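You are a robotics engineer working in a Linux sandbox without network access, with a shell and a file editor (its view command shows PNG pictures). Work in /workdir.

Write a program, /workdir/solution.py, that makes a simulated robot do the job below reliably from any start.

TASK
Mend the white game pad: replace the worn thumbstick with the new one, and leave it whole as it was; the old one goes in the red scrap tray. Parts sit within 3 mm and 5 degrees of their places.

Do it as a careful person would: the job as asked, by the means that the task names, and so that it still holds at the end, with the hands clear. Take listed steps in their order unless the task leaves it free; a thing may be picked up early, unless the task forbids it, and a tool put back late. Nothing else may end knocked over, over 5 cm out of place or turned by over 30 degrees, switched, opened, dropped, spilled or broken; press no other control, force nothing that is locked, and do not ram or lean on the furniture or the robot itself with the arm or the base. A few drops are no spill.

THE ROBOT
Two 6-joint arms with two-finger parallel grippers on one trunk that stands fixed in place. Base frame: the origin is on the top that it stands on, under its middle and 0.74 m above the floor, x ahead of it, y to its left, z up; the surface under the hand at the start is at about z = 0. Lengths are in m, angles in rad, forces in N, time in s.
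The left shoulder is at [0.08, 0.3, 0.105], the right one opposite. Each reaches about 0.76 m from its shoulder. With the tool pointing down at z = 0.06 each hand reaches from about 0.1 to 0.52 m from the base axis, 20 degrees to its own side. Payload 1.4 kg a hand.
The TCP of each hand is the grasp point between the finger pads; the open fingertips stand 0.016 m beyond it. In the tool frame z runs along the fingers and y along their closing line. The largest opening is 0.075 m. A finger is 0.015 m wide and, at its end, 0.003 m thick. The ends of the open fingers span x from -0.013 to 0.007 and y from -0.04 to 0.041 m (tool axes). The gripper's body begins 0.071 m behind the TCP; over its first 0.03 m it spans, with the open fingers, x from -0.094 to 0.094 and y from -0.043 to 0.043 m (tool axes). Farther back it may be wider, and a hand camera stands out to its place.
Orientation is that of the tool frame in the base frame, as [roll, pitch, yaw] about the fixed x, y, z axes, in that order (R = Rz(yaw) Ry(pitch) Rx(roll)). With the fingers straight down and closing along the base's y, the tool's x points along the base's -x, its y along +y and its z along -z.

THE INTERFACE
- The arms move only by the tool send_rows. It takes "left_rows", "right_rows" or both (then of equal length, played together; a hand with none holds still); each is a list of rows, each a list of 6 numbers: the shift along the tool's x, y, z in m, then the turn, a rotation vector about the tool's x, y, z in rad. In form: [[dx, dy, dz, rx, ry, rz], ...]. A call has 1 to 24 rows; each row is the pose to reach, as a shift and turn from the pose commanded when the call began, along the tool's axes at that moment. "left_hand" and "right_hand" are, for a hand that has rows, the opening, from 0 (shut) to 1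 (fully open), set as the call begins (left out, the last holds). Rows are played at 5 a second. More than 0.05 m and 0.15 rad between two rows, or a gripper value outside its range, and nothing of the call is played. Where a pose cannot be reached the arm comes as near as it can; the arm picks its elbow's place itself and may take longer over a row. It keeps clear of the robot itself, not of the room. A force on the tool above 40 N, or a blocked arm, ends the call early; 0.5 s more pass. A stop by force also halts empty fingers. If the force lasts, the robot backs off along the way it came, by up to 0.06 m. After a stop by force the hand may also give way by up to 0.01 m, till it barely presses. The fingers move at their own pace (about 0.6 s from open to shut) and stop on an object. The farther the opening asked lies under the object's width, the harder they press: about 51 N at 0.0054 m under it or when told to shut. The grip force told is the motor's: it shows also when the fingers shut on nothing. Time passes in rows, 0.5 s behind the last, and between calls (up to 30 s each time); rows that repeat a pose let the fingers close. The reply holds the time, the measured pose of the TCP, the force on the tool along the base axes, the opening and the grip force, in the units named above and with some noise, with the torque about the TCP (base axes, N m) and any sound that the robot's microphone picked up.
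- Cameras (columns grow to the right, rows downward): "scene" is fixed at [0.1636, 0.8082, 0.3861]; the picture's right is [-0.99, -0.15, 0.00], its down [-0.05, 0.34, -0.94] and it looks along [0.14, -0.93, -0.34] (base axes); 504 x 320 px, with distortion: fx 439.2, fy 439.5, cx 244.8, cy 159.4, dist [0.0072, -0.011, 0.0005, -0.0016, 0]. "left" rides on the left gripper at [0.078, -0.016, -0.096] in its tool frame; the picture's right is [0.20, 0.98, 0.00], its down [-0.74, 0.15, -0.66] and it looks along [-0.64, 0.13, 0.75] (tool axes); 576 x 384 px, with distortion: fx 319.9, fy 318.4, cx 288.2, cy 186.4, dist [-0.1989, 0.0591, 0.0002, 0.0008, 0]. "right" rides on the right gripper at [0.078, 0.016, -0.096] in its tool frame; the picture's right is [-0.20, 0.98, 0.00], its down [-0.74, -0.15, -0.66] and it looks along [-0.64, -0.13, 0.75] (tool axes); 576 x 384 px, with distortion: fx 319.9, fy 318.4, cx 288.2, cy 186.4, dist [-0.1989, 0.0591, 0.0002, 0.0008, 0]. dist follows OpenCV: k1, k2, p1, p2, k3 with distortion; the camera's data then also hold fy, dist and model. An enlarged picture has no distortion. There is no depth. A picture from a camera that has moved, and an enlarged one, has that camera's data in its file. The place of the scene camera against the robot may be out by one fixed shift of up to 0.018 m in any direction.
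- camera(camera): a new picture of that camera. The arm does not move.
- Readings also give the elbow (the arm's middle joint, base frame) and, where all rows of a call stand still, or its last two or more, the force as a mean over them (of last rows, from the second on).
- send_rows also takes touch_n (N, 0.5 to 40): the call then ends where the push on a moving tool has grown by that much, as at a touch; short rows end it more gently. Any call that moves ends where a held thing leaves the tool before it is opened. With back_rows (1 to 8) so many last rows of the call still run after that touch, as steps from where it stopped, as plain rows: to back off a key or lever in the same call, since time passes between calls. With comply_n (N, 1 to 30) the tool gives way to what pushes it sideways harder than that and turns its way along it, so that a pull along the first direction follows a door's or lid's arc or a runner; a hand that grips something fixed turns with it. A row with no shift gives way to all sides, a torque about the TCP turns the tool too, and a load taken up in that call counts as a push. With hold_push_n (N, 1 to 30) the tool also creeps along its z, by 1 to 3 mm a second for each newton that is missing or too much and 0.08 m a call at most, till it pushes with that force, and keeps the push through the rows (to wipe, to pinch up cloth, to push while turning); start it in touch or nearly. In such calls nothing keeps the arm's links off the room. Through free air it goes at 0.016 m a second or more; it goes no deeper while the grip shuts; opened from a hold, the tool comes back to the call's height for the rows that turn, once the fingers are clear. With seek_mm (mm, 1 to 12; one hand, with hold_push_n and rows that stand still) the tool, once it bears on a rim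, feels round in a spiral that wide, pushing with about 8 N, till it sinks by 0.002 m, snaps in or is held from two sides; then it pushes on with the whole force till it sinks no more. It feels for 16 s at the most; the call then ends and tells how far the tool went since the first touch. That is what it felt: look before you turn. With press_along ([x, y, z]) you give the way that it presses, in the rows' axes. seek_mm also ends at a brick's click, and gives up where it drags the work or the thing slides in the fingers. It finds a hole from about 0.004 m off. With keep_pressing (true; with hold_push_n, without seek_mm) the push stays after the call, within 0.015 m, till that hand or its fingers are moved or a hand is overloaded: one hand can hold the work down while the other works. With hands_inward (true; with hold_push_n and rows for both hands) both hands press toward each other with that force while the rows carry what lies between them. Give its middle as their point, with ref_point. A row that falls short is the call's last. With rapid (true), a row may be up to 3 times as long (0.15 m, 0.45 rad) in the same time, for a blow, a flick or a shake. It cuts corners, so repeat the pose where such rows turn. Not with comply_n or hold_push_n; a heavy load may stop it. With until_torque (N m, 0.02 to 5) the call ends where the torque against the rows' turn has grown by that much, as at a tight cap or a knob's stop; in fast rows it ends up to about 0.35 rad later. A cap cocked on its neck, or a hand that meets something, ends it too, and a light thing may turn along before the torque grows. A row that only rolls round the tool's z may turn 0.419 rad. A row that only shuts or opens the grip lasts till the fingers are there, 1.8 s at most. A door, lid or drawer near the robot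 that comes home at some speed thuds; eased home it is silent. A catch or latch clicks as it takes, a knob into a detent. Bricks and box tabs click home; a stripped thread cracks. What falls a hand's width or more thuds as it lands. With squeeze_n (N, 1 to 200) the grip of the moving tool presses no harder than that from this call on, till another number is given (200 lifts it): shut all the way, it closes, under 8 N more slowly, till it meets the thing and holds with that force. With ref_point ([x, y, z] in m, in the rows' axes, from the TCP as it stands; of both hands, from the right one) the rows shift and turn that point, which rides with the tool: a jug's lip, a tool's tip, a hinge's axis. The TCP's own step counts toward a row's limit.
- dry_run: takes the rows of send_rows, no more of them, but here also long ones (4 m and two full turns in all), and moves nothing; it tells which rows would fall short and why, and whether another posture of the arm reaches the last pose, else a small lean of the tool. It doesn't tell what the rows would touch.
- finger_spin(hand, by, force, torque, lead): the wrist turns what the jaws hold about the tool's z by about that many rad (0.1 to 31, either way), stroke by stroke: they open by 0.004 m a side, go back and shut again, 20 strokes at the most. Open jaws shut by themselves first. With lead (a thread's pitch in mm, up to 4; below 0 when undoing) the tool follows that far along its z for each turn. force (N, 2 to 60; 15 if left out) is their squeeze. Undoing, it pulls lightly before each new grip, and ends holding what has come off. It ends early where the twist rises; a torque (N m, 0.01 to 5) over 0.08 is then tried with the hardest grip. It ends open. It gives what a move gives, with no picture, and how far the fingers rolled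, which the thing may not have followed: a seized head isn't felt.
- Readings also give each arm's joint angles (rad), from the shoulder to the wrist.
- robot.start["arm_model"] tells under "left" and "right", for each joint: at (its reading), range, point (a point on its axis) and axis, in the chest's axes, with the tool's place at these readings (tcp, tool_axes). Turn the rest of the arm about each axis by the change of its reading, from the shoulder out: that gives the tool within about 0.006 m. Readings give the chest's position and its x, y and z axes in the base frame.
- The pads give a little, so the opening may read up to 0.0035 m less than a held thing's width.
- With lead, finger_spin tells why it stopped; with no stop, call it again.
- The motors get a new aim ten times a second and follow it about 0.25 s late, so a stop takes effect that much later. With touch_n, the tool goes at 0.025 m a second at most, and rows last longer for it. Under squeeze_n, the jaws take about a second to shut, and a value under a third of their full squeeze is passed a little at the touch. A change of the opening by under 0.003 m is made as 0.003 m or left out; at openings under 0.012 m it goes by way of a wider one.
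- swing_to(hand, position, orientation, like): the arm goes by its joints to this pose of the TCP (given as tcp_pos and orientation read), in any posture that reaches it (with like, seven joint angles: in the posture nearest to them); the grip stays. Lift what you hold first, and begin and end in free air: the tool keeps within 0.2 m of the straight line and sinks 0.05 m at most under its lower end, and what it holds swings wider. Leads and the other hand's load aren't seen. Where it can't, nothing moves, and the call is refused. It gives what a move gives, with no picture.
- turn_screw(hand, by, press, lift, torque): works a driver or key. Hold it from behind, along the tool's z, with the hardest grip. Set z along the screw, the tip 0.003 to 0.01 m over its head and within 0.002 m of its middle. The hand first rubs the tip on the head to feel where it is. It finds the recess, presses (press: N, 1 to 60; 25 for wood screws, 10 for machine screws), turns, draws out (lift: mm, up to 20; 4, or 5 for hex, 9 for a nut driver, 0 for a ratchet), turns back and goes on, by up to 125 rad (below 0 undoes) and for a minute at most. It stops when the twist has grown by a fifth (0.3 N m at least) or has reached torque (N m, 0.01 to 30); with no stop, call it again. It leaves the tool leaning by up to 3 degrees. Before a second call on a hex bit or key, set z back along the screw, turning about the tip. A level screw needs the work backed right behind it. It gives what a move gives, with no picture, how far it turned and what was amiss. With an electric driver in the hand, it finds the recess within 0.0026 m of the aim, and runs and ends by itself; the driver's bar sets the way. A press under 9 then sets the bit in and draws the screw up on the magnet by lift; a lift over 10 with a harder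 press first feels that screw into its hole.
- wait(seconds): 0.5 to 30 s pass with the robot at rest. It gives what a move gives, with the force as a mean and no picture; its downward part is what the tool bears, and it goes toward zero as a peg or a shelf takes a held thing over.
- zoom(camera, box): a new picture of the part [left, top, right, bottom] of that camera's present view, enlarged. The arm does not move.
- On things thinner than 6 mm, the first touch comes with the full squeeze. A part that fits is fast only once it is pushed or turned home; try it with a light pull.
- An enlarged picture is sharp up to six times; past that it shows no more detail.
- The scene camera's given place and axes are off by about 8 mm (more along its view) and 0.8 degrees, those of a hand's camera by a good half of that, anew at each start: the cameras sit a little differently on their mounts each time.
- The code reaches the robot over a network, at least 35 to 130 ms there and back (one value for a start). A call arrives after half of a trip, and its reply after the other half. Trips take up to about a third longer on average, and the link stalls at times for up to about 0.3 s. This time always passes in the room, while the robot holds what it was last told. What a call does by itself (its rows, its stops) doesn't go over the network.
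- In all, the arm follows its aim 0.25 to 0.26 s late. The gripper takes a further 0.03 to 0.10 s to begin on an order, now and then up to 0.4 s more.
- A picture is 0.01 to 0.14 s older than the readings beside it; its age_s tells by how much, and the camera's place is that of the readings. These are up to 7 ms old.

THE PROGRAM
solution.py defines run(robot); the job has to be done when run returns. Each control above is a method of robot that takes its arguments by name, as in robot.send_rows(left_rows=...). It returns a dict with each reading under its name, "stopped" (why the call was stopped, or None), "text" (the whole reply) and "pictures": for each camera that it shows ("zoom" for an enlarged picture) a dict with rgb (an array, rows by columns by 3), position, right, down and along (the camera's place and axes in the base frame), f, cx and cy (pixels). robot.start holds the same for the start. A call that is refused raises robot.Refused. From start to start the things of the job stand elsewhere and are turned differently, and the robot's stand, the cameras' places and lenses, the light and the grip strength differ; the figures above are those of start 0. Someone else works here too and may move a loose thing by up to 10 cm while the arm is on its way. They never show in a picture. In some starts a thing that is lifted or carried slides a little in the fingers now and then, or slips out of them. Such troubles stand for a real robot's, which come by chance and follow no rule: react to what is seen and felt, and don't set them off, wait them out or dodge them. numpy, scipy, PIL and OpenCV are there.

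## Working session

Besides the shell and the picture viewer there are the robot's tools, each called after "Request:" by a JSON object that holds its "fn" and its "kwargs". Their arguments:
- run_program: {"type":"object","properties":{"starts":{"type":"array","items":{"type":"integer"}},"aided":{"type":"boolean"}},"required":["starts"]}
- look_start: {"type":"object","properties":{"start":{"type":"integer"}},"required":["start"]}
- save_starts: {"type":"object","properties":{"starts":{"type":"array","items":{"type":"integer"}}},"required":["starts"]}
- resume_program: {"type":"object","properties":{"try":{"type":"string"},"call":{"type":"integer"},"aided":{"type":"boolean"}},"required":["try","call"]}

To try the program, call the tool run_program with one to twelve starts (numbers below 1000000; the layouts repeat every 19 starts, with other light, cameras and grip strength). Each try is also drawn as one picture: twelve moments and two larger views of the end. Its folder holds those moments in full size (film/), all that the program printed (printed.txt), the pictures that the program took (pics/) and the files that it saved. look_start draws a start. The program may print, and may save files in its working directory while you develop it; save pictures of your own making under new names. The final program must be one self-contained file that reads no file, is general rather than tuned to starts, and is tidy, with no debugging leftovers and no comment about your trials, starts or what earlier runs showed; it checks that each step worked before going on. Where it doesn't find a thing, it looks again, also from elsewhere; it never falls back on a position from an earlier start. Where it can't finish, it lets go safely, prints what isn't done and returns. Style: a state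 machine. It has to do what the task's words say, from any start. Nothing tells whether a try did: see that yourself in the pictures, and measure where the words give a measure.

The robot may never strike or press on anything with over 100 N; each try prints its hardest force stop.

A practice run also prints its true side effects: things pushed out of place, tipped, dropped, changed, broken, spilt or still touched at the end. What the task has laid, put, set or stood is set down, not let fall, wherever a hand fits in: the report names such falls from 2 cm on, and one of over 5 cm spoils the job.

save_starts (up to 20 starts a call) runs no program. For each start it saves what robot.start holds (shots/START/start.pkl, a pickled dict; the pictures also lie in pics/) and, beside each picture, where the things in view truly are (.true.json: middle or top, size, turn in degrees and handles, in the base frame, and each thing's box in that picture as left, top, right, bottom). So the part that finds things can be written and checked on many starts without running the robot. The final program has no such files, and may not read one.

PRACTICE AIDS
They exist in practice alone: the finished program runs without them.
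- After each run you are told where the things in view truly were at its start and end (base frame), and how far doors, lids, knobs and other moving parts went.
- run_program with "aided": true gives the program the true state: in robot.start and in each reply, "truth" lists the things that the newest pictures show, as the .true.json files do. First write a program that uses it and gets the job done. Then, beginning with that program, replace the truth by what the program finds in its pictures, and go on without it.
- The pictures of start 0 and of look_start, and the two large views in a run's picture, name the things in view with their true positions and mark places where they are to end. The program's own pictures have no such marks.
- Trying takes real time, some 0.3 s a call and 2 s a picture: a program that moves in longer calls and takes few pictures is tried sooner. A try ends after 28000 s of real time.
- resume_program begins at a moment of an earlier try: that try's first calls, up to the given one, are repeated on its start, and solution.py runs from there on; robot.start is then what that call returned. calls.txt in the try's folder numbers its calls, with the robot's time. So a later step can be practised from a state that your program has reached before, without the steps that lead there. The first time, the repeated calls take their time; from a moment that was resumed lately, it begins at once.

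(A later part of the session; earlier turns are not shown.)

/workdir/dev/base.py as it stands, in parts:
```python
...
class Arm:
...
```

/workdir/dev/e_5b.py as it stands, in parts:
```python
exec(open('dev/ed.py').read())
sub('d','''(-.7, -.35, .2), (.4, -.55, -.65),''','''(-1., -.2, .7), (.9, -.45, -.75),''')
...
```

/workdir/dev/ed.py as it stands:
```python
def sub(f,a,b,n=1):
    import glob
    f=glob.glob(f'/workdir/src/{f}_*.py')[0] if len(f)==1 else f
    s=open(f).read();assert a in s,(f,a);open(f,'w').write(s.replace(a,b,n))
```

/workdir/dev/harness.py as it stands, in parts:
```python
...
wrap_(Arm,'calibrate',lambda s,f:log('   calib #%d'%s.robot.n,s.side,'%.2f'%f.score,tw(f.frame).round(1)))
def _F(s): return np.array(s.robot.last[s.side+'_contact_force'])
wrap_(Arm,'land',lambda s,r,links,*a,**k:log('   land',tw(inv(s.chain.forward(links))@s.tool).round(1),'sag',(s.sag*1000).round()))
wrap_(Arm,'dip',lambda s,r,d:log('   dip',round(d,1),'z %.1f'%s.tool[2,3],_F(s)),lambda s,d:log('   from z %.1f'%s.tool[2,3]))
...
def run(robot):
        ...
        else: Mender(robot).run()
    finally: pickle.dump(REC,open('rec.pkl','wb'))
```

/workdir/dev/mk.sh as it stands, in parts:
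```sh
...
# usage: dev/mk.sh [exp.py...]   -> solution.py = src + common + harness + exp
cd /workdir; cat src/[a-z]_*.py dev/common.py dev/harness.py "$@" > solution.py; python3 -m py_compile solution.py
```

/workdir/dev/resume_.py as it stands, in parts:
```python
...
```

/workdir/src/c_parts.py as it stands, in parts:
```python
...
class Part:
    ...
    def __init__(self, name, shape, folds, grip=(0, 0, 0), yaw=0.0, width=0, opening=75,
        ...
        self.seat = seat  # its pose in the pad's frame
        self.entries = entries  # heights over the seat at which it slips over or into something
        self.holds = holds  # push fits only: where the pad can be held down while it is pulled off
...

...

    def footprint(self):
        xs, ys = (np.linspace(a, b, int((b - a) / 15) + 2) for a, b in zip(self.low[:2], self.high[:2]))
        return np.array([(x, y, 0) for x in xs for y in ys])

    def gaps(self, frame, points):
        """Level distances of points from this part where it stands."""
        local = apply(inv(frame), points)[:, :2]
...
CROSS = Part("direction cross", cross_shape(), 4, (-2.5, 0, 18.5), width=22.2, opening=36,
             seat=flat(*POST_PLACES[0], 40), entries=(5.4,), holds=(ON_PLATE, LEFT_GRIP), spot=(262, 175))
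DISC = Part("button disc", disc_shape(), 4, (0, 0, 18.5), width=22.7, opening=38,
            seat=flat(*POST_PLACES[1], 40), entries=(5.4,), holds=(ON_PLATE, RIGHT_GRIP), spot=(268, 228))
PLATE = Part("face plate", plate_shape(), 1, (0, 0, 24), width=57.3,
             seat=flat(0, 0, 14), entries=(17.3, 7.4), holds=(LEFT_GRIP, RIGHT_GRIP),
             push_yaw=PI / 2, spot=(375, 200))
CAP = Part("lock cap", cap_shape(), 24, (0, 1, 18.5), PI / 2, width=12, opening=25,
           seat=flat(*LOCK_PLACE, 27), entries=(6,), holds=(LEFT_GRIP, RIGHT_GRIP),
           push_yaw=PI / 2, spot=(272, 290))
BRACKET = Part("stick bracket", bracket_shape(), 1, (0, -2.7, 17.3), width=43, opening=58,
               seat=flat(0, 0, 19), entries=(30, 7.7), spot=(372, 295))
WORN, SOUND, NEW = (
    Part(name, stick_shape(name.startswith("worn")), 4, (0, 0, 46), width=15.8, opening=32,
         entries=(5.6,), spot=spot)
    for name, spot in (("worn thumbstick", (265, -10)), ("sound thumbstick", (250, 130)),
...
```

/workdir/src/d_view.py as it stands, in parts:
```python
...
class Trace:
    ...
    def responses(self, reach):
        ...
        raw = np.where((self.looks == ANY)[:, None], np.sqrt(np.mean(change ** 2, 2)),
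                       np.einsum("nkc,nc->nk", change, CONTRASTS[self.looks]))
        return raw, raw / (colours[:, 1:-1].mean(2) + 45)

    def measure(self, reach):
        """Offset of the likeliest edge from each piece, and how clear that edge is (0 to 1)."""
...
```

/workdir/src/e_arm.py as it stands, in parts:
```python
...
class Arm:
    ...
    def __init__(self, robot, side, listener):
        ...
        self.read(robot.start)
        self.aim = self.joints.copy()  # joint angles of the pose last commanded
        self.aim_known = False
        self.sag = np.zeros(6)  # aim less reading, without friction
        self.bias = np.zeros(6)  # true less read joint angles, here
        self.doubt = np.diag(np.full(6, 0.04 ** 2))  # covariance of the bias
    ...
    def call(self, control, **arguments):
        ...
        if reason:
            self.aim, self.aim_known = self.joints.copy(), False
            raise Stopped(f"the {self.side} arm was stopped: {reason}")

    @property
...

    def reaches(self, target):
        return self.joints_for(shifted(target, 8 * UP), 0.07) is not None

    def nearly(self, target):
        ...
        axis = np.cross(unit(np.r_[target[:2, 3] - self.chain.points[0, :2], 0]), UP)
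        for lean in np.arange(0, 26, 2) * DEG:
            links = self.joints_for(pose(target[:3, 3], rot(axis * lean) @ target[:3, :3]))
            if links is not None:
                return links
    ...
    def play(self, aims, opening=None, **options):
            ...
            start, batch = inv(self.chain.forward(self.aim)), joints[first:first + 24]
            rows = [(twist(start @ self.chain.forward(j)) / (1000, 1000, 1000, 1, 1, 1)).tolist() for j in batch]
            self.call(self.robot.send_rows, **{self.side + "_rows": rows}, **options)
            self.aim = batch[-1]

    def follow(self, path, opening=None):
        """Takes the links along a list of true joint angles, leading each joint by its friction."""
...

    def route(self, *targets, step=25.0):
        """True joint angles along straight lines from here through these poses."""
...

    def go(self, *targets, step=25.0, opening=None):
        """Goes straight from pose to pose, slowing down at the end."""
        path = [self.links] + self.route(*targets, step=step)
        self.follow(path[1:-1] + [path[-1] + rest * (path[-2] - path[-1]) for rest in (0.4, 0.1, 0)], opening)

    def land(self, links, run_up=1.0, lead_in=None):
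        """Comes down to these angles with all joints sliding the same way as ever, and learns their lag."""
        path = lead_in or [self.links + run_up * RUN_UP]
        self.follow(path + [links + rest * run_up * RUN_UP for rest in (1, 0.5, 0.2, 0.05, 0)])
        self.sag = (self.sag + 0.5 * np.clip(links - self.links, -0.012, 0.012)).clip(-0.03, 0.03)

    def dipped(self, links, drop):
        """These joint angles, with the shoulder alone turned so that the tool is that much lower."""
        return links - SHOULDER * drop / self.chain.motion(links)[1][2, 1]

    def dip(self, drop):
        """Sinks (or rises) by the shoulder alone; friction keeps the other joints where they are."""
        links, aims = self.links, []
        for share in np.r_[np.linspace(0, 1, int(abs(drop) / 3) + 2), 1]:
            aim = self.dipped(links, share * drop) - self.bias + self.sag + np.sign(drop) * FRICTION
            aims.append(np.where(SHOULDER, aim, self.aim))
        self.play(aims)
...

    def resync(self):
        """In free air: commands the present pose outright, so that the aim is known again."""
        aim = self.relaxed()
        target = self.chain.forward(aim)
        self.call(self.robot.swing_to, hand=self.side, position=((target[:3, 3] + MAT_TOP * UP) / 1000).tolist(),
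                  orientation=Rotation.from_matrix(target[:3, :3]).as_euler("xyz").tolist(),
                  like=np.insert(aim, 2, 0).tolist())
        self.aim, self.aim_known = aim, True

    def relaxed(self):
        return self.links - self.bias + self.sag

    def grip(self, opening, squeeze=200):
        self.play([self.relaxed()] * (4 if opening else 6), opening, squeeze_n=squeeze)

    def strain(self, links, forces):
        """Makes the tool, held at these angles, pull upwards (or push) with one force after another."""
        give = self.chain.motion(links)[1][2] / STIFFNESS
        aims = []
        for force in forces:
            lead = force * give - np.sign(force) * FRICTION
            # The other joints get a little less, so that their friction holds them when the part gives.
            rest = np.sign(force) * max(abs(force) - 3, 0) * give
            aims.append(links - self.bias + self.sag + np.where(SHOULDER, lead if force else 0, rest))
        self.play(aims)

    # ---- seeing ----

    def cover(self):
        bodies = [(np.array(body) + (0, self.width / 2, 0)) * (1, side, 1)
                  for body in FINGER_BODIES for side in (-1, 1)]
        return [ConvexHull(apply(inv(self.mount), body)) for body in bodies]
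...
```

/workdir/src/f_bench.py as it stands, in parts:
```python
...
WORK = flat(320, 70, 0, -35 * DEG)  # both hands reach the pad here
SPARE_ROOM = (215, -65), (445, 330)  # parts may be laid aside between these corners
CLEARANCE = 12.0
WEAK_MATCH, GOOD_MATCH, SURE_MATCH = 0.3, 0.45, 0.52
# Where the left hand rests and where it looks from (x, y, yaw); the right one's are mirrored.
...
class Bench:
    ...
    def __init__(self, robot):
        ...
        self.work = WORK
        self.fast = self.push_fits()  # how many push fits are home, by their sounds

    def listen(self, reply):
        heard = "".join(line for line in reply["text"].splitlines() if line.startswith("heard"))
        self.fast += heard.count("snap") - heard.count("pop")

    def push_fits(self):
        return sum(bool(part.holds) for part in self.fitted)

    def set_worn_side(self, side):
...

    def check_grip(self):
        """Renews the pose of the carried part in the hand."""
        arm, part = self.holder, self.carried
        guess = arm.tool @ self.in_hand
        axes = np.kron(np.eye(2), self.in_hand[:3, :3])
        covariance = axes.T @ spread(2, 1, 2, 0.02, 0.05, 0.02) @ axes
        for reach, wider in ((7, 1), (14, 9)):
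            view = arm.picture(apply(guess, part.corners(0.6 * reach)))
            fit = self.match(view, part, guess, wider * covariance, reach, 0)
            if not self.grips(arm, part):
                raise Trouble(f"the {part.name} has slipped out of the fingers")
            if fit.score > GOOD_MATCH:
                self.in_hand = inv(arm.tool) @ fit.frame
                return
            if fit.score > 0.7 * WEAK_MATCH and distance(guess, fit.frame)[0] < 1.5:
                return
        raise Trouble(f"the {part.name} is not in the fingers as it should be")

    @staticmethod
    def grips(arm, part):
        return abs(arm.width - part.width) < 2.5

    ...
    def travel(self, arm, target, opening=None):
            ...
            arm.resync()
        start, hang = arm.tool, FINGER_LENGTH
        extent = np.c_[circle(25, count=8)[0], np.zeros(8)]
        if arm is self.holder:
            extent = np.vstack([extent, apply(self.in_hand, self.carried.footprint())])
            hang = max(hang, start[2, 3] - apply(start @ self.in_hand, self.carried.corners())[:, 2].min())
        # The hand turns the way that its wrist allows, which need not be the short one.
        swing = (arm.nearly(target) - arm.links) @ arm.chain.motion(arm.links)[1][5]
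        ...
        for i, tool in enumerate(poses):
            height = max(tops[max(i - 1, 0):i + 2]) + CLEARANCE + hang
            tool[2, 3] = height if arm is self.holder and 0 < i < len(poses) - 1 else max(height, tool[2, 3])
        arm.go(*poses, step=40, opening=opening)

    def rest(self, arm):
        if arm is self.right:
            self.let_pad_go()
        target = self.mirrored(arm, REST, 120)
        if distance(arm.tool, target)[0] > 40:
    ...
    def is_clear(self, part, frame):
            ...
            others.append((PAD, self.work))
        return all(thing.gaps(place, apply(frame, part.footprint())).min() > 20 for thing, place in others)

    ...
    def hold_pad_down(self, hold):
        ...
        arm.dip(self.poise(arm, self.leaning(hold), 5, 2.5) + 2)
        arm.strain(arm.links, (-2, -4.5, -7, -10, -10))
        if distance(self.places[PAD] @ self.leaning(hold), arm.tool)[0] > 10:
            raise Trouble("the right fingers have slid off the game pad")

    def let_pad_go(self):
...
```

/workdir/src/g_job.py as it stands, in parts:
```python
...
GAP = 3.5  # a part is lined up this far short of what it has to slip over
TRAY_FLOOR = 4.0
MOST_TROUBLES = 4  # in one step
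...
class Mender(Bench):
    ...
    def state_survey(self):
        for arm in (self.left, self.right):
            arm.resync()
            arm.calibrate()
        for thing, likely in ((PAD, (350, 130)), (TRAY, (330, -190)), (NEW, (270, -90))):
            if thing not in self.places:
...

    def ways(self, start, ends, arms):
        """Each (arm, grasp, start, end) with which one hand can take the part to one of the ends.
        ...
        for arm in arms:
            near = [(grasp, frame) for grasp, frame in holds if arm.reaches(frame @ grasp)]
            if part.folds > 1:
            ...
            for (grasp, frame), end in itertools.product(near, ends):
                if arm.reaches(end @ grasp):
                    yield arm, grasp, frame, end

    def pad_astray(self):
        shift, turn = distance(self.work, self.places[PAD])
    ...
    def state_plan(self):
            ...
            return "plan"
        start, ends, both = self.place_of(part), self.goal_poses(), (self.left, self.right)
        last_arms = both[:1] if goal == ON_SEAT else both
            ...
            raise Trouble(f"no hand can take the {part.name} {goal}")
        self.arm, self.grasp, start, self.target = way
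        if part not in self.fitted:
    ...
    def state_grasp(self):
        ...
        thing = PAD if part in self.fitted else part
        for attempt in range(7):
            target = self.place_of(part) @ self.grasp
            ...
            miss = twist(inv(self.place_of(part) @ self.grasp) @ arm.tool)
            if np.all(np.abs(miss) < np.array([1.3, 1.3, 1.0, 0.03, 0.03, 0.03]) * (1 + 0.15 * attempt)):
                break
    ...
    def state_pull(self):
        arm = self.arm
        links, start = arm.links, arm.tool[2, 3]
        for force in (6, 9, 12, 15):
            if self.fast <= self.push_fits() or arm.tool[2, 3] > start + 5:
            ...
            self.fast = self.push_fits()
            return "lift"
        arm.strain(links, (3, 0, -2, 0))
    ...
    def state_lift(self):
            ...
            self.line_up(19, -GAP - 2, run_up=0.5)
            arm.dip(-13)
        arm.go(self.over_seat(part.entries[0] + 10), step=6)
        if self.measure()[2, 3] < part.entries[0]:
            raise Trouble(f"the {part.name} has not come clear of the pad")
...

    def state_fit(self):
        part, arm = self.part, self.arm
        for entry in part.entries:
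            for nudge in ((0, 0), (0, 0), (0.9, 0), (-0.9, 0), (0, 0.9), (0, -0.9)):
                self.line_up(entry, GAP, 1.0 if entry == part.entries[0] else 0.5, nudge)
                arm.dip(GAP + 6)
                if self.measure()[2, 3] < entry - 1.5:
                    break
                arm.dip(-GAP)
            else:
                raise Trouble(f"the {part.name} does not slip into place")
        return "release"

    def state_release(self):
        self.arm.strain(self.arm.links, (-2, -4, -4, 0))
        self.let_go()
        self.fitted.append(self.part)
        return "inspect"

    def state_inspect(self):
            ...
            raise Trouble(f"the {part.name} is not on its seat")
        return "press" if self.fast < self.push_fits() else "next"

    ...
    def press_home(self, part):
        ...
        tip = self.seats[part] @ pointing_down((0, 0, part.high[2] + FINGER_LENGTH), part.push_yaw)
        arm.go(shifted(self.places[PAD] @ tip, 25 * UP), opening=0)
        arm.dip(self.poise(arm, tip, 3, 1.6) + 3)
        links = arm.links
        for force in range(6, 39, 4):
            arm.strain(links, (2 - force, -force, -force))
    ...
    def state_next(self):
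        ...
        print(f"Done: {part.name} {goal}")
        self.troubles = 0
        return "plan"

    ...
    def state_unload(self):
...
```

```bash
cd /workdir
cat > dev/e_5c.py <<'EOF'
exec(open('dev/ed.py').read())
def cut(f,a,b,new):
    import glob
    f=glob.glob(f'/workdir/src/{f}_*.py')[0];s=open(f).read();i=s.index(a);j=s.index(b,i);open(f,'w').write(s[:i]+new+s[j:])
# ---- looks
sub('d','''                       np.einsum("nkc,nc->nk", change, CONTRASTS[self.looks]))
''','''                       np.einsum("nkc,nc->nk", change, CONTRASTS[self.looks]))
        shaded = np.isin(self.looks, (ORANGE, BLUE))  # in deep shade these are just dark
        raw[shaded] = np.maximum(raw[shaded], 0.5 * change[shaded] @ CONTRASTS[DARK])
''')
# ---- arm
sub('e','''        self.aim = self.joints.copy()  # joint angles of the pose last commanded
        self.aim_known = False
        self.sag = np.zeros(6)  # aim less reading, without friction
''','''        self.aim = self.joints.copy()  # joint angles of the pose last commanded
        self.aim_known = False
        self.sag, self.friction = np.zeros(6), FRICTION  # a sliding joint's aim less its reading: sag +- friction
''')
sub('e','''            self.aim, self.aim_known = self.joints.copy(), False
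            raise Stopped(f"the {self.side} arm was stopped: {reason}")
''','''            self.halt(reply)
            raise Stopped(f"the {self.side} arm was stopped: {reason}")

    def halt(self, reply):
        """After a stop the aim lies about where the arm is."""
        self.read(reply)
        self.aim, self.aim_known = self.joints.copy(), False
''')
sub('e','''    def reaches(self, target):
        return self.joints_for(shifted(target, 8 * UP), 0.07) is not None
''','''    def reaches(self, target, margin=0.07):
        return self.joints_for(shifted(target, 8 * UP), margin) is not None
''')
sub('e','''        for lean in np.arange(0, 26, 2) * DEG:
            links = self.joints_for(pose(target[:3, 3], rot(axis * lean) @ target[:3, :3]))
''','''        for margin, lean in itertools.product((0.05, 0.0), np.arange(0, 26, 2) * DEG):
            links = self.joints_for(pose(target[:3, 3], rot(axis * lean) @ target[:3, :3]), margin)
''')
sub('e','''            rows = [(twist(start @ self.chain.forward(j)) / (1000, 1000, 1000, 1, 1, 1)).tolist() for j in batch]
            self.call(self.robot.send_rows, **{self.side + "_rows": rows}, **options)''','''            rows = np.array([twist(start @ self.chain.forward(j)) for j in batch]) / (1000, 1000, 1000, 1, 1, 1)
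            self.call(self.robot.send_rows, **{self.side + "_rows": rows.round(7).tolist()}, **options)''')
cut('e','    def follow(self','    def route(self','''    def aim_for(self, links, ways=0.0):
        """The aim that brings the links to these angles, each joint sliding its way (+1, -1, or 0 at ease)."""
        return links - self.bias + self.sag + ways * self.friction

    def follow(self, path, opening=None):
        """Takes the links along a list of true joint angles; gives each joint's last stretch in one direction."""
        before, stretch, aims = self.links, np.zeros(6), []
        for links in path:
            step = np.where(np.abs(links - before) > 0.0008, links - before, 0)
            turning = (step != 0) & (step * stretch <= 0)
            stretch = np.where(turning, step, stretch + step)
            if turning.any():
                aims.append(self.aim_for(before, np.sign(stretch) * np.where(turning, 0.7, 1)))
            before = before + step
            aims.append(self.aim_for(before, np.sign(stretch)))
        self.play(aims + aims[-1:], opening)
        return stretch

    def adapt(self, links, ways, gain):
        """Learns the lead that joints need when they slide these ways, from where they have stopped."""
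        step = gain * np.clip(links - self.links, -0.015, 0.015) * np.abs(ways) / 2
        self.sag = (self.sag + step).clip(-0.025, 0.025)
        self.friction = (self.friction + ways * step).clip(0.4 * FRICTION, 1.8 * FRICTION)

''')
cut('e','    def go(self','    def dipped(self','''    def go(self, *targets, step=25.0, opening=None):
        """Goes straight from pose to pose, slowing down at the end; does not stay much too low."""
        path = [self.links] + self.route(*targets, step=step)
        path = path[1:-1] + [path[-1] + rest * (path[-2] - path[-1]) for rest in (0.4, 0.1, 0)]
        for _ in range(3):
            rising = self.follow(path, opening) * np.sign(RUN_UP) > 0.008
            self.adapt(path[-1], rising * np.sign(RUN_UP), 0.6)
            if self.tool[2, 3] > targets[-1][2, 3] - 4:
                break
            path = path[-1:]

    def land(self, links, run_up=1.0, lead_in=None):
        """Comes down to these angles with all joints sliding the same way as ever."""
        path = lead_in or [self.links + run_up * RUN_UP]
        self.follow(path + [links + rest * run_up * RUN_UP for rest in (1, 0.5, 0.2, 0.05, 0)])
        self.adapt(links, -np.sign(RUN_UP), 0.45)

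''')
sub('e','''            aim = self.dipped(links, share * drop) - self.bias + self.sag + np.sign(drop) * FRICTION
            aims.append(np.where(SHOULDER, aim, self.aim))''','''            aims.append(np.where(SHOULDER, self.aim_for(self.dipped(links, share * drop), np.sign(drop)), self.aim))''')
cut('e','    def resync(self','    # ---- seeing','''    def resync(self):
        """In free air: commands the present pose outright, so that the aim is known again."""
        aim = self.aim_for(self.links)
        target = self.chain.forward(aim)
        try:
            self.call(self.robot.swing_to, hand=self.side, position=((target[:3, 3] + MAT_TOP * UP) / 1000).tolist(),
                      orientation=Rotation.from_matrix(target[:3, :3]).as_euler("xyz").tolist(),
                      like=np.insert(aim, 2, 0).tolist())
        except Trouble:
            return  # too near the other arm for a swing; the aim is nearly right as it is
        self.aim, self.aim_known = aim, True

    def grip(self, opening, squeeze=200):
        """Opens or shuts the fingers, with the arm at ease."""
        self.play([self.aim_for(self.links)])
        try:
            self.play([self.aim] * (3 if opening else 6), opening, squeeze_n=squeeze)
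        except Stopped:
            self.play([self.aim] * 4, opening, squeeze_n=squeeze)

    def strain(self, links, forces):
        """Makes the tool, held at these angles, pull upwards (or push) with one force after another."""
        give = self.chain.motion(links)[1][2] / STIFFNESS
        aims = []
        for force in forces:
            # The other joints get a little less, so that their friction holds them when the part gives.
            shares = np.where(SHOULDER, force, np.sign(force) * max(abs(force) - 3, 0))
            aims.append(self.aim_for(links, -np.sign(force) * SHOULDER) + shares * give)
        self.play(aims)

''')
# ---- parts
sub('c','''        self.entries = entries  # heights over the seat at which it slips over or into something''','''        self.entries = entries  # heights over the seat: where it meets a post or socket, and where it is past that''')
sub('c','entries=(5.4,)','entries=[(5.4, 1.5)]',2)
sub('c','entries=(17.3, 7.4)','entries=[(17.1, 13), (7.4, 3)]')
sub('c','entries=(6,)','entries=[(6, 1.3)]')
sub('c','entries=(30, 7.7)','entries=[(29.8, 21.5), (7.7, 2.8)]')
sub('c','entries=(5.6,)','entries=[(5.6, 3)]')
sub('c','''    def footprint(self):
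        xs, ys = (np.linspace(a, b, int((b - a) / 15) + 2) for a, b in zip(self.low[:2], self.high[:2]))
        return np.array([(x, y, 0) for x in xs for y in ys])
''','''    def footprint(self):
        """Points all over its plan, and where the open fingers stand beside it."""
        xs, ys = (np.linspace(a, b, int((b - a) / 15) + 2) for a, b in zip(self.low[:2], self.high[:2]))
        fingers = [(x, side * (self.opening / 2 + 8), self.grasp[2, 3]) for x in (-15, 5) for side in (-1, 1)]
        return np.vstack([[(x, y, 0) for x in xs for y in ys], apply(self.grasp, fingers)])
''')
sub('c','spot=(262, 175)','spot=(255, 185)')
sub('c','spot=(268, 228)','spot=(275, 245)')
sub('c','spot=(272, 290)','spot=(280, 305)')
sub('c','spot=(375, 200)','spot=(380, 190)')
sub('c','spot=(372, 295)','spot=(385, 295)')
# ---- bench
sub('f','''SPARE_ROOM = (215, -65), (445, 330)''','''SPARE_ROOM = (215, -65), (445, 335)''')
sub('f','''CLEARANCE = 12.0
''','''CLEARANCE, EMPTY_CLEARANCE = 14.0, 24.0  # under a carried part, and under empty fingers
''')
sub('f','''        self.fast += heard.count("snap") - heard.count("pop")
''','''        self.fast += heard.count("snap") - heard.count("pop")
        if reply.get("stopped"):
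            for arm in (self.left, self.right):
                arm.halt(reply)
''')
cut('f','    def check_grip(self','    @staticmethod','''    def check_grip(self):
        """Renews the pose of the carried part in the hand, where it may have slid downwards."""
        arm, part = self.holder, self.carried
        if not self.grips(arm, part):
            raise Trouble(f"the {part.name} has slipped out of the fingers")
        guess = arm.tool @ self.in_hand
        view = arm.picture(np.vstack([apply(shifted(guess, z * UP), part.corners(3)) for z in (0, -6)]))
        axes = np.kron(np.eye(2), self.in_hand[:3, :3])
        covariance = axes.T @ spread(0.6, 0.5, 1.5, 0.02, 0.05, 0.02) @ axes
        fit = refine(view, self.shape_of(part), guess, guess, covariance, self.in_the_way(part))
        for slide, turn in ((3, 0), (8, 0.1)):
            if fit.score < 0.55:
                slid = self.match(view, part, shifted(guess, -slide * UP), 9 * covariance, 8, turn)
                if slid.score > max(fit.score + 0.1, GOOD_MATCH) and slid.frame[2, 3] < guess[2, 3] + 1.5:
                    fit = slid
        if fit.score < WEAK_MATCH:
            raise Trouble(f"the {part.name} is not in the fingers as it should be")
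        if fit.score > GOOD_MATCH:
            self.in_hand = inv(arm.tool) @ fit.frame

''')
sub('f','''        start, hang = arm.tool, FINGER_LENGTH
        extent = np.c_[circle(25, count=8)[0], np.zeros(8)]
        if arm is self.holder:
            extent = np.vstack([extent, apply(self.in_hand, self.carried.footprint())])
            hang = max(hang, start[2, 3] - apply(start @ self.in_hand, self.carried.corners())[:, 2].min())
''','''        start, hang = arm.tool, FINGER_LENGTH + EMPTY_CLEARANCE
        extent = np.c_[circle(max(arm.width, opening or 0) / 2 + 12, count=12)[0], np.zeros(12)]
        if arm is self.holder:
            extent = np.vstack([extent, apply(self.in_hand, self.carried.footprint())])
            lowest = apply(start @ self.in_hand, self.carried.corners())[:, 2].min()
            hang = max(FINGER_LENGTH, start[2, 3] - lowest) + CLEARANCE
''')
sub('f','''            height = max(tops[max(i - 1, 0):i + 2]) + CLEARANCE + hang
''','''            height = max(tops[max(i - 1, 0):i + 2]) + hang
''')
sub('f','''        arm.go(*poses, step=40, opening=opening)
''','''        if poses[0][2, 3] > start[2, 3] + 5:
            arm.go(poses[0])
        arm.go(*poses[1:], step=40, opening=opening)
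''')
sub('f','''        return all(thing.gaps(place, apply(frame, part.footprint())).min() > 20 for thing, place in others)''','''        return all(thing.gaps(place, apply(frame, part.footprint())).min() > 16
                   and part.gaps(frame, apply(place, thing.footprint())).min() > 16 for thing, place in others)''')
sub('f','''        arm.strain(arm.links, (-2, -4.5, -7, -10, -10))
        if distance(self.places[PAD] @ self.leaning(hold), arm.tool)[0] > 10:
            raise Trouble("the right fingers have slid off the game pad")
''','''        self.bear_down(self.places[PAD] @ self.leaning(hold))

    def bear_down(self, target):
        self.right.strain(self.right.links, (-2, -4.5, -7, -10, -10))
        if distance(target, self.right.tool)[0] > 10:
            raise Trouble("the right fingers have slid off the game pad")
''')
# ---- job
sub('g','''    def ways(self, start, ends, arms):''','''    def ways(self, start, ends, arms, margin):''')
sub('g','if arm.reaches(frame @ grasp)]','if arm.reaches(frame @ grasp, margin)]')
sub('g','if arm.reaches(end @ grasp):','if arm.reaches(end @ grasp, margin):')
cut('g','        start, ends, both = self','        self.arm, self.grasp, start','''        way = self.first_leg(0.13) or self.first_leg(0.06)
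        if way is None:
            raise Trouble(f"no hand can take the {part.name} {goal}")
''')
sub('g','''    def pad_astray(self):''','''    def first_leg(self, margin):
        """The way to the goal, or else to a spot where the part changes hands or is gripped anew."""
        part, goal = self.steps[0]
        start, ends, both = self.place_of(part), self.goal_poses(), (self.left, self.right)
        first_arms = both[:1] if part.holds and part in self.fitted else both
        last_arms = both[:1] if goal == ON_SEAT else first_arms
        way = next(self.ways(start, ends, last_arms, margin), None)
        self.last_leg = way is not None
        if way is None:
            yaws = yaw_of(WORK) + np.array([0, -0.6, -1.2, 0.6, 1.2, 1.8, -1.8][:1 if part.folds > 1 else None])
            spots = itertools.islice(self.free_spots(part, part.spot or WORK[:2, 3], yaws), 80)
            way = next((first for spot in spots for first in self.ways(start, [spot], first_arms, margin)
                        if next(self.ways(first[3], ends, last_arms, margin), None)), None)
        return way

    def pad_astray(self):''')
sub('g','''            if np.all(np.abs(miss) < np.array([1.3, 1.3, 1.0, 0.03, 0.03, 0.03]) * (1 + 0.15 * attempt)):''','''            if np.all(np.abs(miss) < np.array([1.3, 1.3, 1.0, 0.03, 0.03, 0.03]) * (1 + 0.17 * attempt)):''')
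sub('g','for attempt in range(7):','for attempt in range(9):')
sub('g','''        links, start = arm.links, arm.tool[2, 3]
        for force in (6''','''        if self.pressing:
            self.bear_down(self.right.tool)
        links, start = arm.links, arm.tool[2, 3]
        for force in (6''')
sub('g','''            self.fast = self.push_fits()
            return "lift"''','''            return "lift"''')
sub('g','''        arm.go(self.over_seat(part.entries[0] + 10), step=6)
        if self.measure()[2, 3] < part.entries[0]:''','''        top = part.entries[0][0]
        arm.go(self.over_seat(top + 10), step=6)
        if self.measure()[2, 3] < top:''')
sub('g','''            arm.dip(-13)''','''            arm.dip(-18)''')
sub('g','part.entries[0] + 10 + self','part.entries[0][0] + 10 + self')
cut('g','    def state_fit(self','    def state_release','''    def state_fit(self):
        """Lowers the part past one post or socket after the other; where it catches, it is lined up anew."""
        part, arm = self.part, self.arm
        height = np.inf
        for top, past in part.entries:
            for attempt, nudge in enumerate(NUDGES):
                if height < past:
                    break
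                self.line_up(top - 2, GAP + 2, 1.0 if (top, past) == part.entries[0] else 0.5, nudge)
                arm.dip(GAP + top - past + 5.5)
                height = self.measure()[2, 3] - 0.3 * attempt
                if height >= past:
                    arm.dip(height - top - GAP)
            if height >= past:
                raise Trouble(f"the {part.name} does not slip into place")
        return "release"

''')
sub('g','''TRAY_FLOOR =''','''NUDGES = [(0, 0), (0, 0), (0, 0), (0.8, 0), (-0.8, 0), (0, 0.8), (0, -0.8)]
TRAY_FLOOR =''')
sub('g','''return "press" if self.fast < self.push_fits() else "next"''','''return "press" if part.holds and self.fast < self.push_fits() else "next"''')
sub('g','''        arm.go(shifted(self.places[PAD] @ tip, 25 * UP), opening=0)
''','''        arm.go(shifted(self.places[PAD] @ tip, 20 * UP))
        arm.grip(0)
        if arm.width > 4:
            raise Trouble("the fingers do not shut")
''')
sub('g','range(6, 39, 4)','range(6, 35, 4)')
sub('g','''        self.troubles = 0
        return "plan"''','''        self.troubles, self.fast = 0, self.push_fits()
        return "plan"''')
sub('g','''        self.let_pad_go()
        if not self.steps or''','''        for arm in (self.left, self.right):
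            arm.sag, arm.friction = arm.sag / 2, (arm.friction + FRICTION) / 2
        self.let_pad_go()
        if not self.steps or''')
# ---- harness
sub('dev/harness.py',"'sag',(s.sag*1000).round())","'lead',((s.sag-np.sign(RUN_UP)*s.friction)*1000).round())")
sub('dev/harness.py',"def _F(s)","""def _go(s,r,*t,**k):
    d=s.tool[:3,3]-t[-1][:3,3]
    GO.append((s.robot.n,s.side,d,t[-1][:3,3],s.sag,s.friction))
    if np.abs(d).max()>6: log('   go',s.side,d.round(1))
GO=[];PL=[]
wrap_(Arm,'go',_go)
wrap_(Arm,'follow',lambda s,r,path,*a:PL.append((s.robot.n,s.side,len(path),r,s.aim,s.joints,path[-1]-s.links)))
def _cg(s,r): log('   INHAND',s.carried.name.split()[-1],'%.2f'%LASTFIT[0].score,tw(inv(s._ih)@s.in_hand).round(1))
wrap_(Bench,'check_grip',_cg,lambda s:setattr(s,'_ih',s.in_hand))
LASTFIT=[None];_refine=refine
def refine(*a,**k):
    LASTFIT[0]=_refine(*a,**k);return LASTFIT[0]
def _F(s)""")
sub('dev/harness.py',"finally: pickle.dump(REC,open('rec.pkl','wb'))","finally: pickle.dump(REC,open('rec.pkl','wb'));pickle.dump((GO,PL),open('go.pkl','wb'))")
EOF
python3 dev/e_5c.py && dev/mk.sh && grep -n "relaxed\|entries" src/*.py | cut -c1-150
cat > dev/t26.py <<'EOF'
# dry planning for all layouts with true places
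exec(open('/workdir/dev/lib2.py').read())
class R: pass
for n in range(19):
    r=R();r.start=start(n);m=Mender(r)
    T={}
    for f in glob.glob(f'/workdir/shots/{n}/pics/*.true.json'):
        j=json.load(open(f));j=j['things'] if isinstance(j,dict) else j
        for t in j:
            if 'centre' in t: T.setdefault(t['name'],[]).append(t)
    if n==0: print(T['face plate'][0])
    g=lambda t:flat(t['centre'][0]*1000,t['centre'][1]*1000,0,t.get('yaw_deg',t.get('turn',0))*DEG)
    try:
        m.places[PAD]=m.home=g(T['face plate'][0]);m.places[TRAY]=g(T['red scrap tray'][0])
        new=[t for t in T['thumbstick'] if t['centre'][2]<0.03]
        m.places[NEW]=g(new[0]) if new else flat(225,-95,0,-PI/2)
    except KeyError as e: print(n,'missing',e);continue
    out=[];t0=time.time();_p=print
    while m.steps:
        try: s=m.state_plan()
        except Trouble as e: out.append(str(e));break
        p,goal=m.steps[0]
        if s=='plan': continue
        if s!='next':
            out.append(f"{p.name.split()[-1][:3]}{m.arm.side[0].upper()}"+('' if goal not in(ASIDE,) and m.last_leg else str(m.target[:2,3].round().astype(int))))
            if p in m.fitted: m.fitted.remove(p)
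            m.places[p]=m.target
            if not m.last_leg: continue
            if goal==ON_SEAT: m.fitted.append(p);del m.places[p]
        m.steps.pop(0)
    print(n,' '.join(out),'%.1fs'%(time.time()-t0))
EOF
python3 dev/t26.py
```

```text
src/c_parts.py:129:                 seat=None, entries=(), holds=(), push_yaw=0.0, spot=None):
src/c_parts.py:135:        self.entries = entries  # heights over the seat: where it meets a post or socket, and where it is past that
src/c_parts.py:159:             seat=flat(*POST_PLACES[0], 40), entries=[(5.4, 1.5)], holds=(ON_PLATE, LEFT_GRIP), spot=(255, 185))
src/c_parts.py:161:            seat=flat(*POST_PLACES[1], 40), entries=[(5.4, 1.5)], holds=(ON_PLATE, RIGHT_GRIP), spot=(275, 245))
src/c_parts.py:163:             seat=flat(0, 0, 14), entries=[(17.1, 13), (7.4, 3)], holds=(LEFT_GRIP, RIGHT_GRIP),
src/c_parts.py:166:           seat=flat(*LOCK_PLACE, 27), entries=[(6, 1.3)], holds=(LEFT_GRIP, RIGHT_GRIP),
src/c_parts.py:169:               seat=flat(0, 0, 19), entries=[(29.8, 21.5), (7.7, 2.8)], spot=(385, 295))
src/c_parts.py:172:         entries=[(5.6, 3)], spot=spot)
src/g_job.py:218:        top = part.entries[0][0]
src/g_job.py:288:        for top, past in part.entries:
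src/g_job.py:292:                self.line_up(top - 2, GAP + 2, 1.0 if (top, past) == part.entries[0] else 0.5, nudge)
src/g_job.py:383:            arm.go(shifted(arm.tool, max(part.entries[0][0] + 10 + self.seats[part][2, 3] - frame[2, 3], 0) * UP), step=5)
{'name': 'face plate', 'centre': [0.285, 0.233, 0.033], 'size': [0.132, 0.058, 0.026], 'yaw': -82.0, 'tilt': 0, 'foot_top_z': [0.02, 0.046], 'box': [213, 213, 256, 271]}
0 padL croL[255 185] disL[275 245] plaL[365 175] capL[280 305] braL[385 295] thuR thuL braL capL plaL croL disL padL 1.0s
1 padL croL[255 185] disL[275 245] plaL[365 175] capL[280 305] braL[385 295] thuR thuR[230 -35] thuL braL capL plaL croL disL padL 1.0s
2 padL croL[255 185] disL[275 245] plaL[365 175] capL[280 305] braL[385 295] thuR thuL braL capL plaL croL disL padL 0.9s
3 padL croL[255 185] disL[275 245] plaL[365 175] capL[280 305] braL[385 295] thuR thuR[230 -35] thuL braL capL plaL croL disL padL 0.9s
4 padL croL[255 185] disL[275 245] plaL[365 175] capL[280 305] braL[385 295] thuR thuR[230 -35] thuL braL capL plaL croL disL padL 1.0s
5 thuL[230 -35] padL croL[255 185] disL[275 245] plaL[365 175] capL[280 305] braL[385 295] thuR thuL braL capL plaL croL disL padL 0.9s
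6 padL croL[255 185] disL[275 245] plaL[365 175] capL[280 305] braL[385 295] thuR thuL braL capL plaL croL disL padL 0.9s
7 padL croL[255 185] disL[275 245] plaL[365 175] capL[280 305] braL[385 295] thuR thuL braL capL plaL croL disL padL 0.8s
8 padL croL[255 185] disL[275 245] plaL[365 175] capL[280 305] braL[385 295] thuR thuR[230 -35] thuL braL capL plaL croL disL padL 0.9s
9 thuL[230 -35] padL croL[255 185] disL[275 245] plaL[365 175] capL[280 305] braL[385 295] thuR thuL braL capL plaL croL disL padL 1.0s
10 padL croL[255 185] disL[275 245] plaL[365 175] capL[280 305] braL[385 295] thuR thuR[230 -35] thuL braL capL plaL croL disL padL 1.2s
11 thuL[230 -35] padL croL[255 185] disL[275 245] plaL[365 175] capL[280 305] braL[385 295] thuR thuL braL capL plaL croL disL padL 1.2s
12 padL croL[255 185] disL[275 245] plaL[365 175] capL[280 305] braL[385 295] thuR thuL braL capL plaL croL disL padL 1.0s
13 padL croL[255 185] disL[275 245] plaL[365 175] capL[280 305] braL[385 295] thuR thuL braL capL plaL croL disL padL 0.7s
14 padL croL[255 185] disL[275 245] plaL[365 175] capL[280 305] braL[385 295] thuR thuR[230 -35] thuL braL capL plaL croL disL padL 0.9s
15 padL croL[255 185] disL[275 245] plaL[365 175] capL[280 305] braL[385 295] thuR thuL braL capL plaL croL disL padL 0.7s
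16 padL croL[255 185] disL[275 245] plaL[365 175] capL[280 305] braL[385 295] thuR thuL braL capL plaL croL disL padL 0.9s
17 padL croL[255 185] disL[275 245] plaL[365 175] capL[280 305] braL[385 295] thuR thuL braL capL plaL croL disL padL 0.8s
18 thuL[230 -35] padL croL[255 185] disL[275 245] plaL[365 175] capL[280 305] braL[385 295] thuR thuL braL capL plaL croL disL padL 0.8s
```

```bash
cd /workdir && ls && wc -l src/*.py && cat dev/mk.sh dev/rs.sh
```

```text
__pycache__
dev
pics
runs
shots
solution.py
src
start0
   95 src/a_geom.py
  157 src/b_shape.py
  179 src/c_parts.py
  186 src/d_view.py
  327 src/e_arm.py
  283 src/f_bench.py
  434 src/g_job.py
 1661 total
#!/bin/bash
# usage: dev/mk.sh [exp.py...]   -> solution.py = src + common + harness + exp
cd /workdir; cat src/[a-z]_*.py dev/common.py dev/harness.py "$@" > solution.py; python3 -m py_compile solution.py
#!/bin/bash
# usage: dev/rs.sh RUN call
cd /workdir; echo "RESUME=('$1',$2)" > dev/resume_.py; dev/mk.sh dev/resume_.py
```

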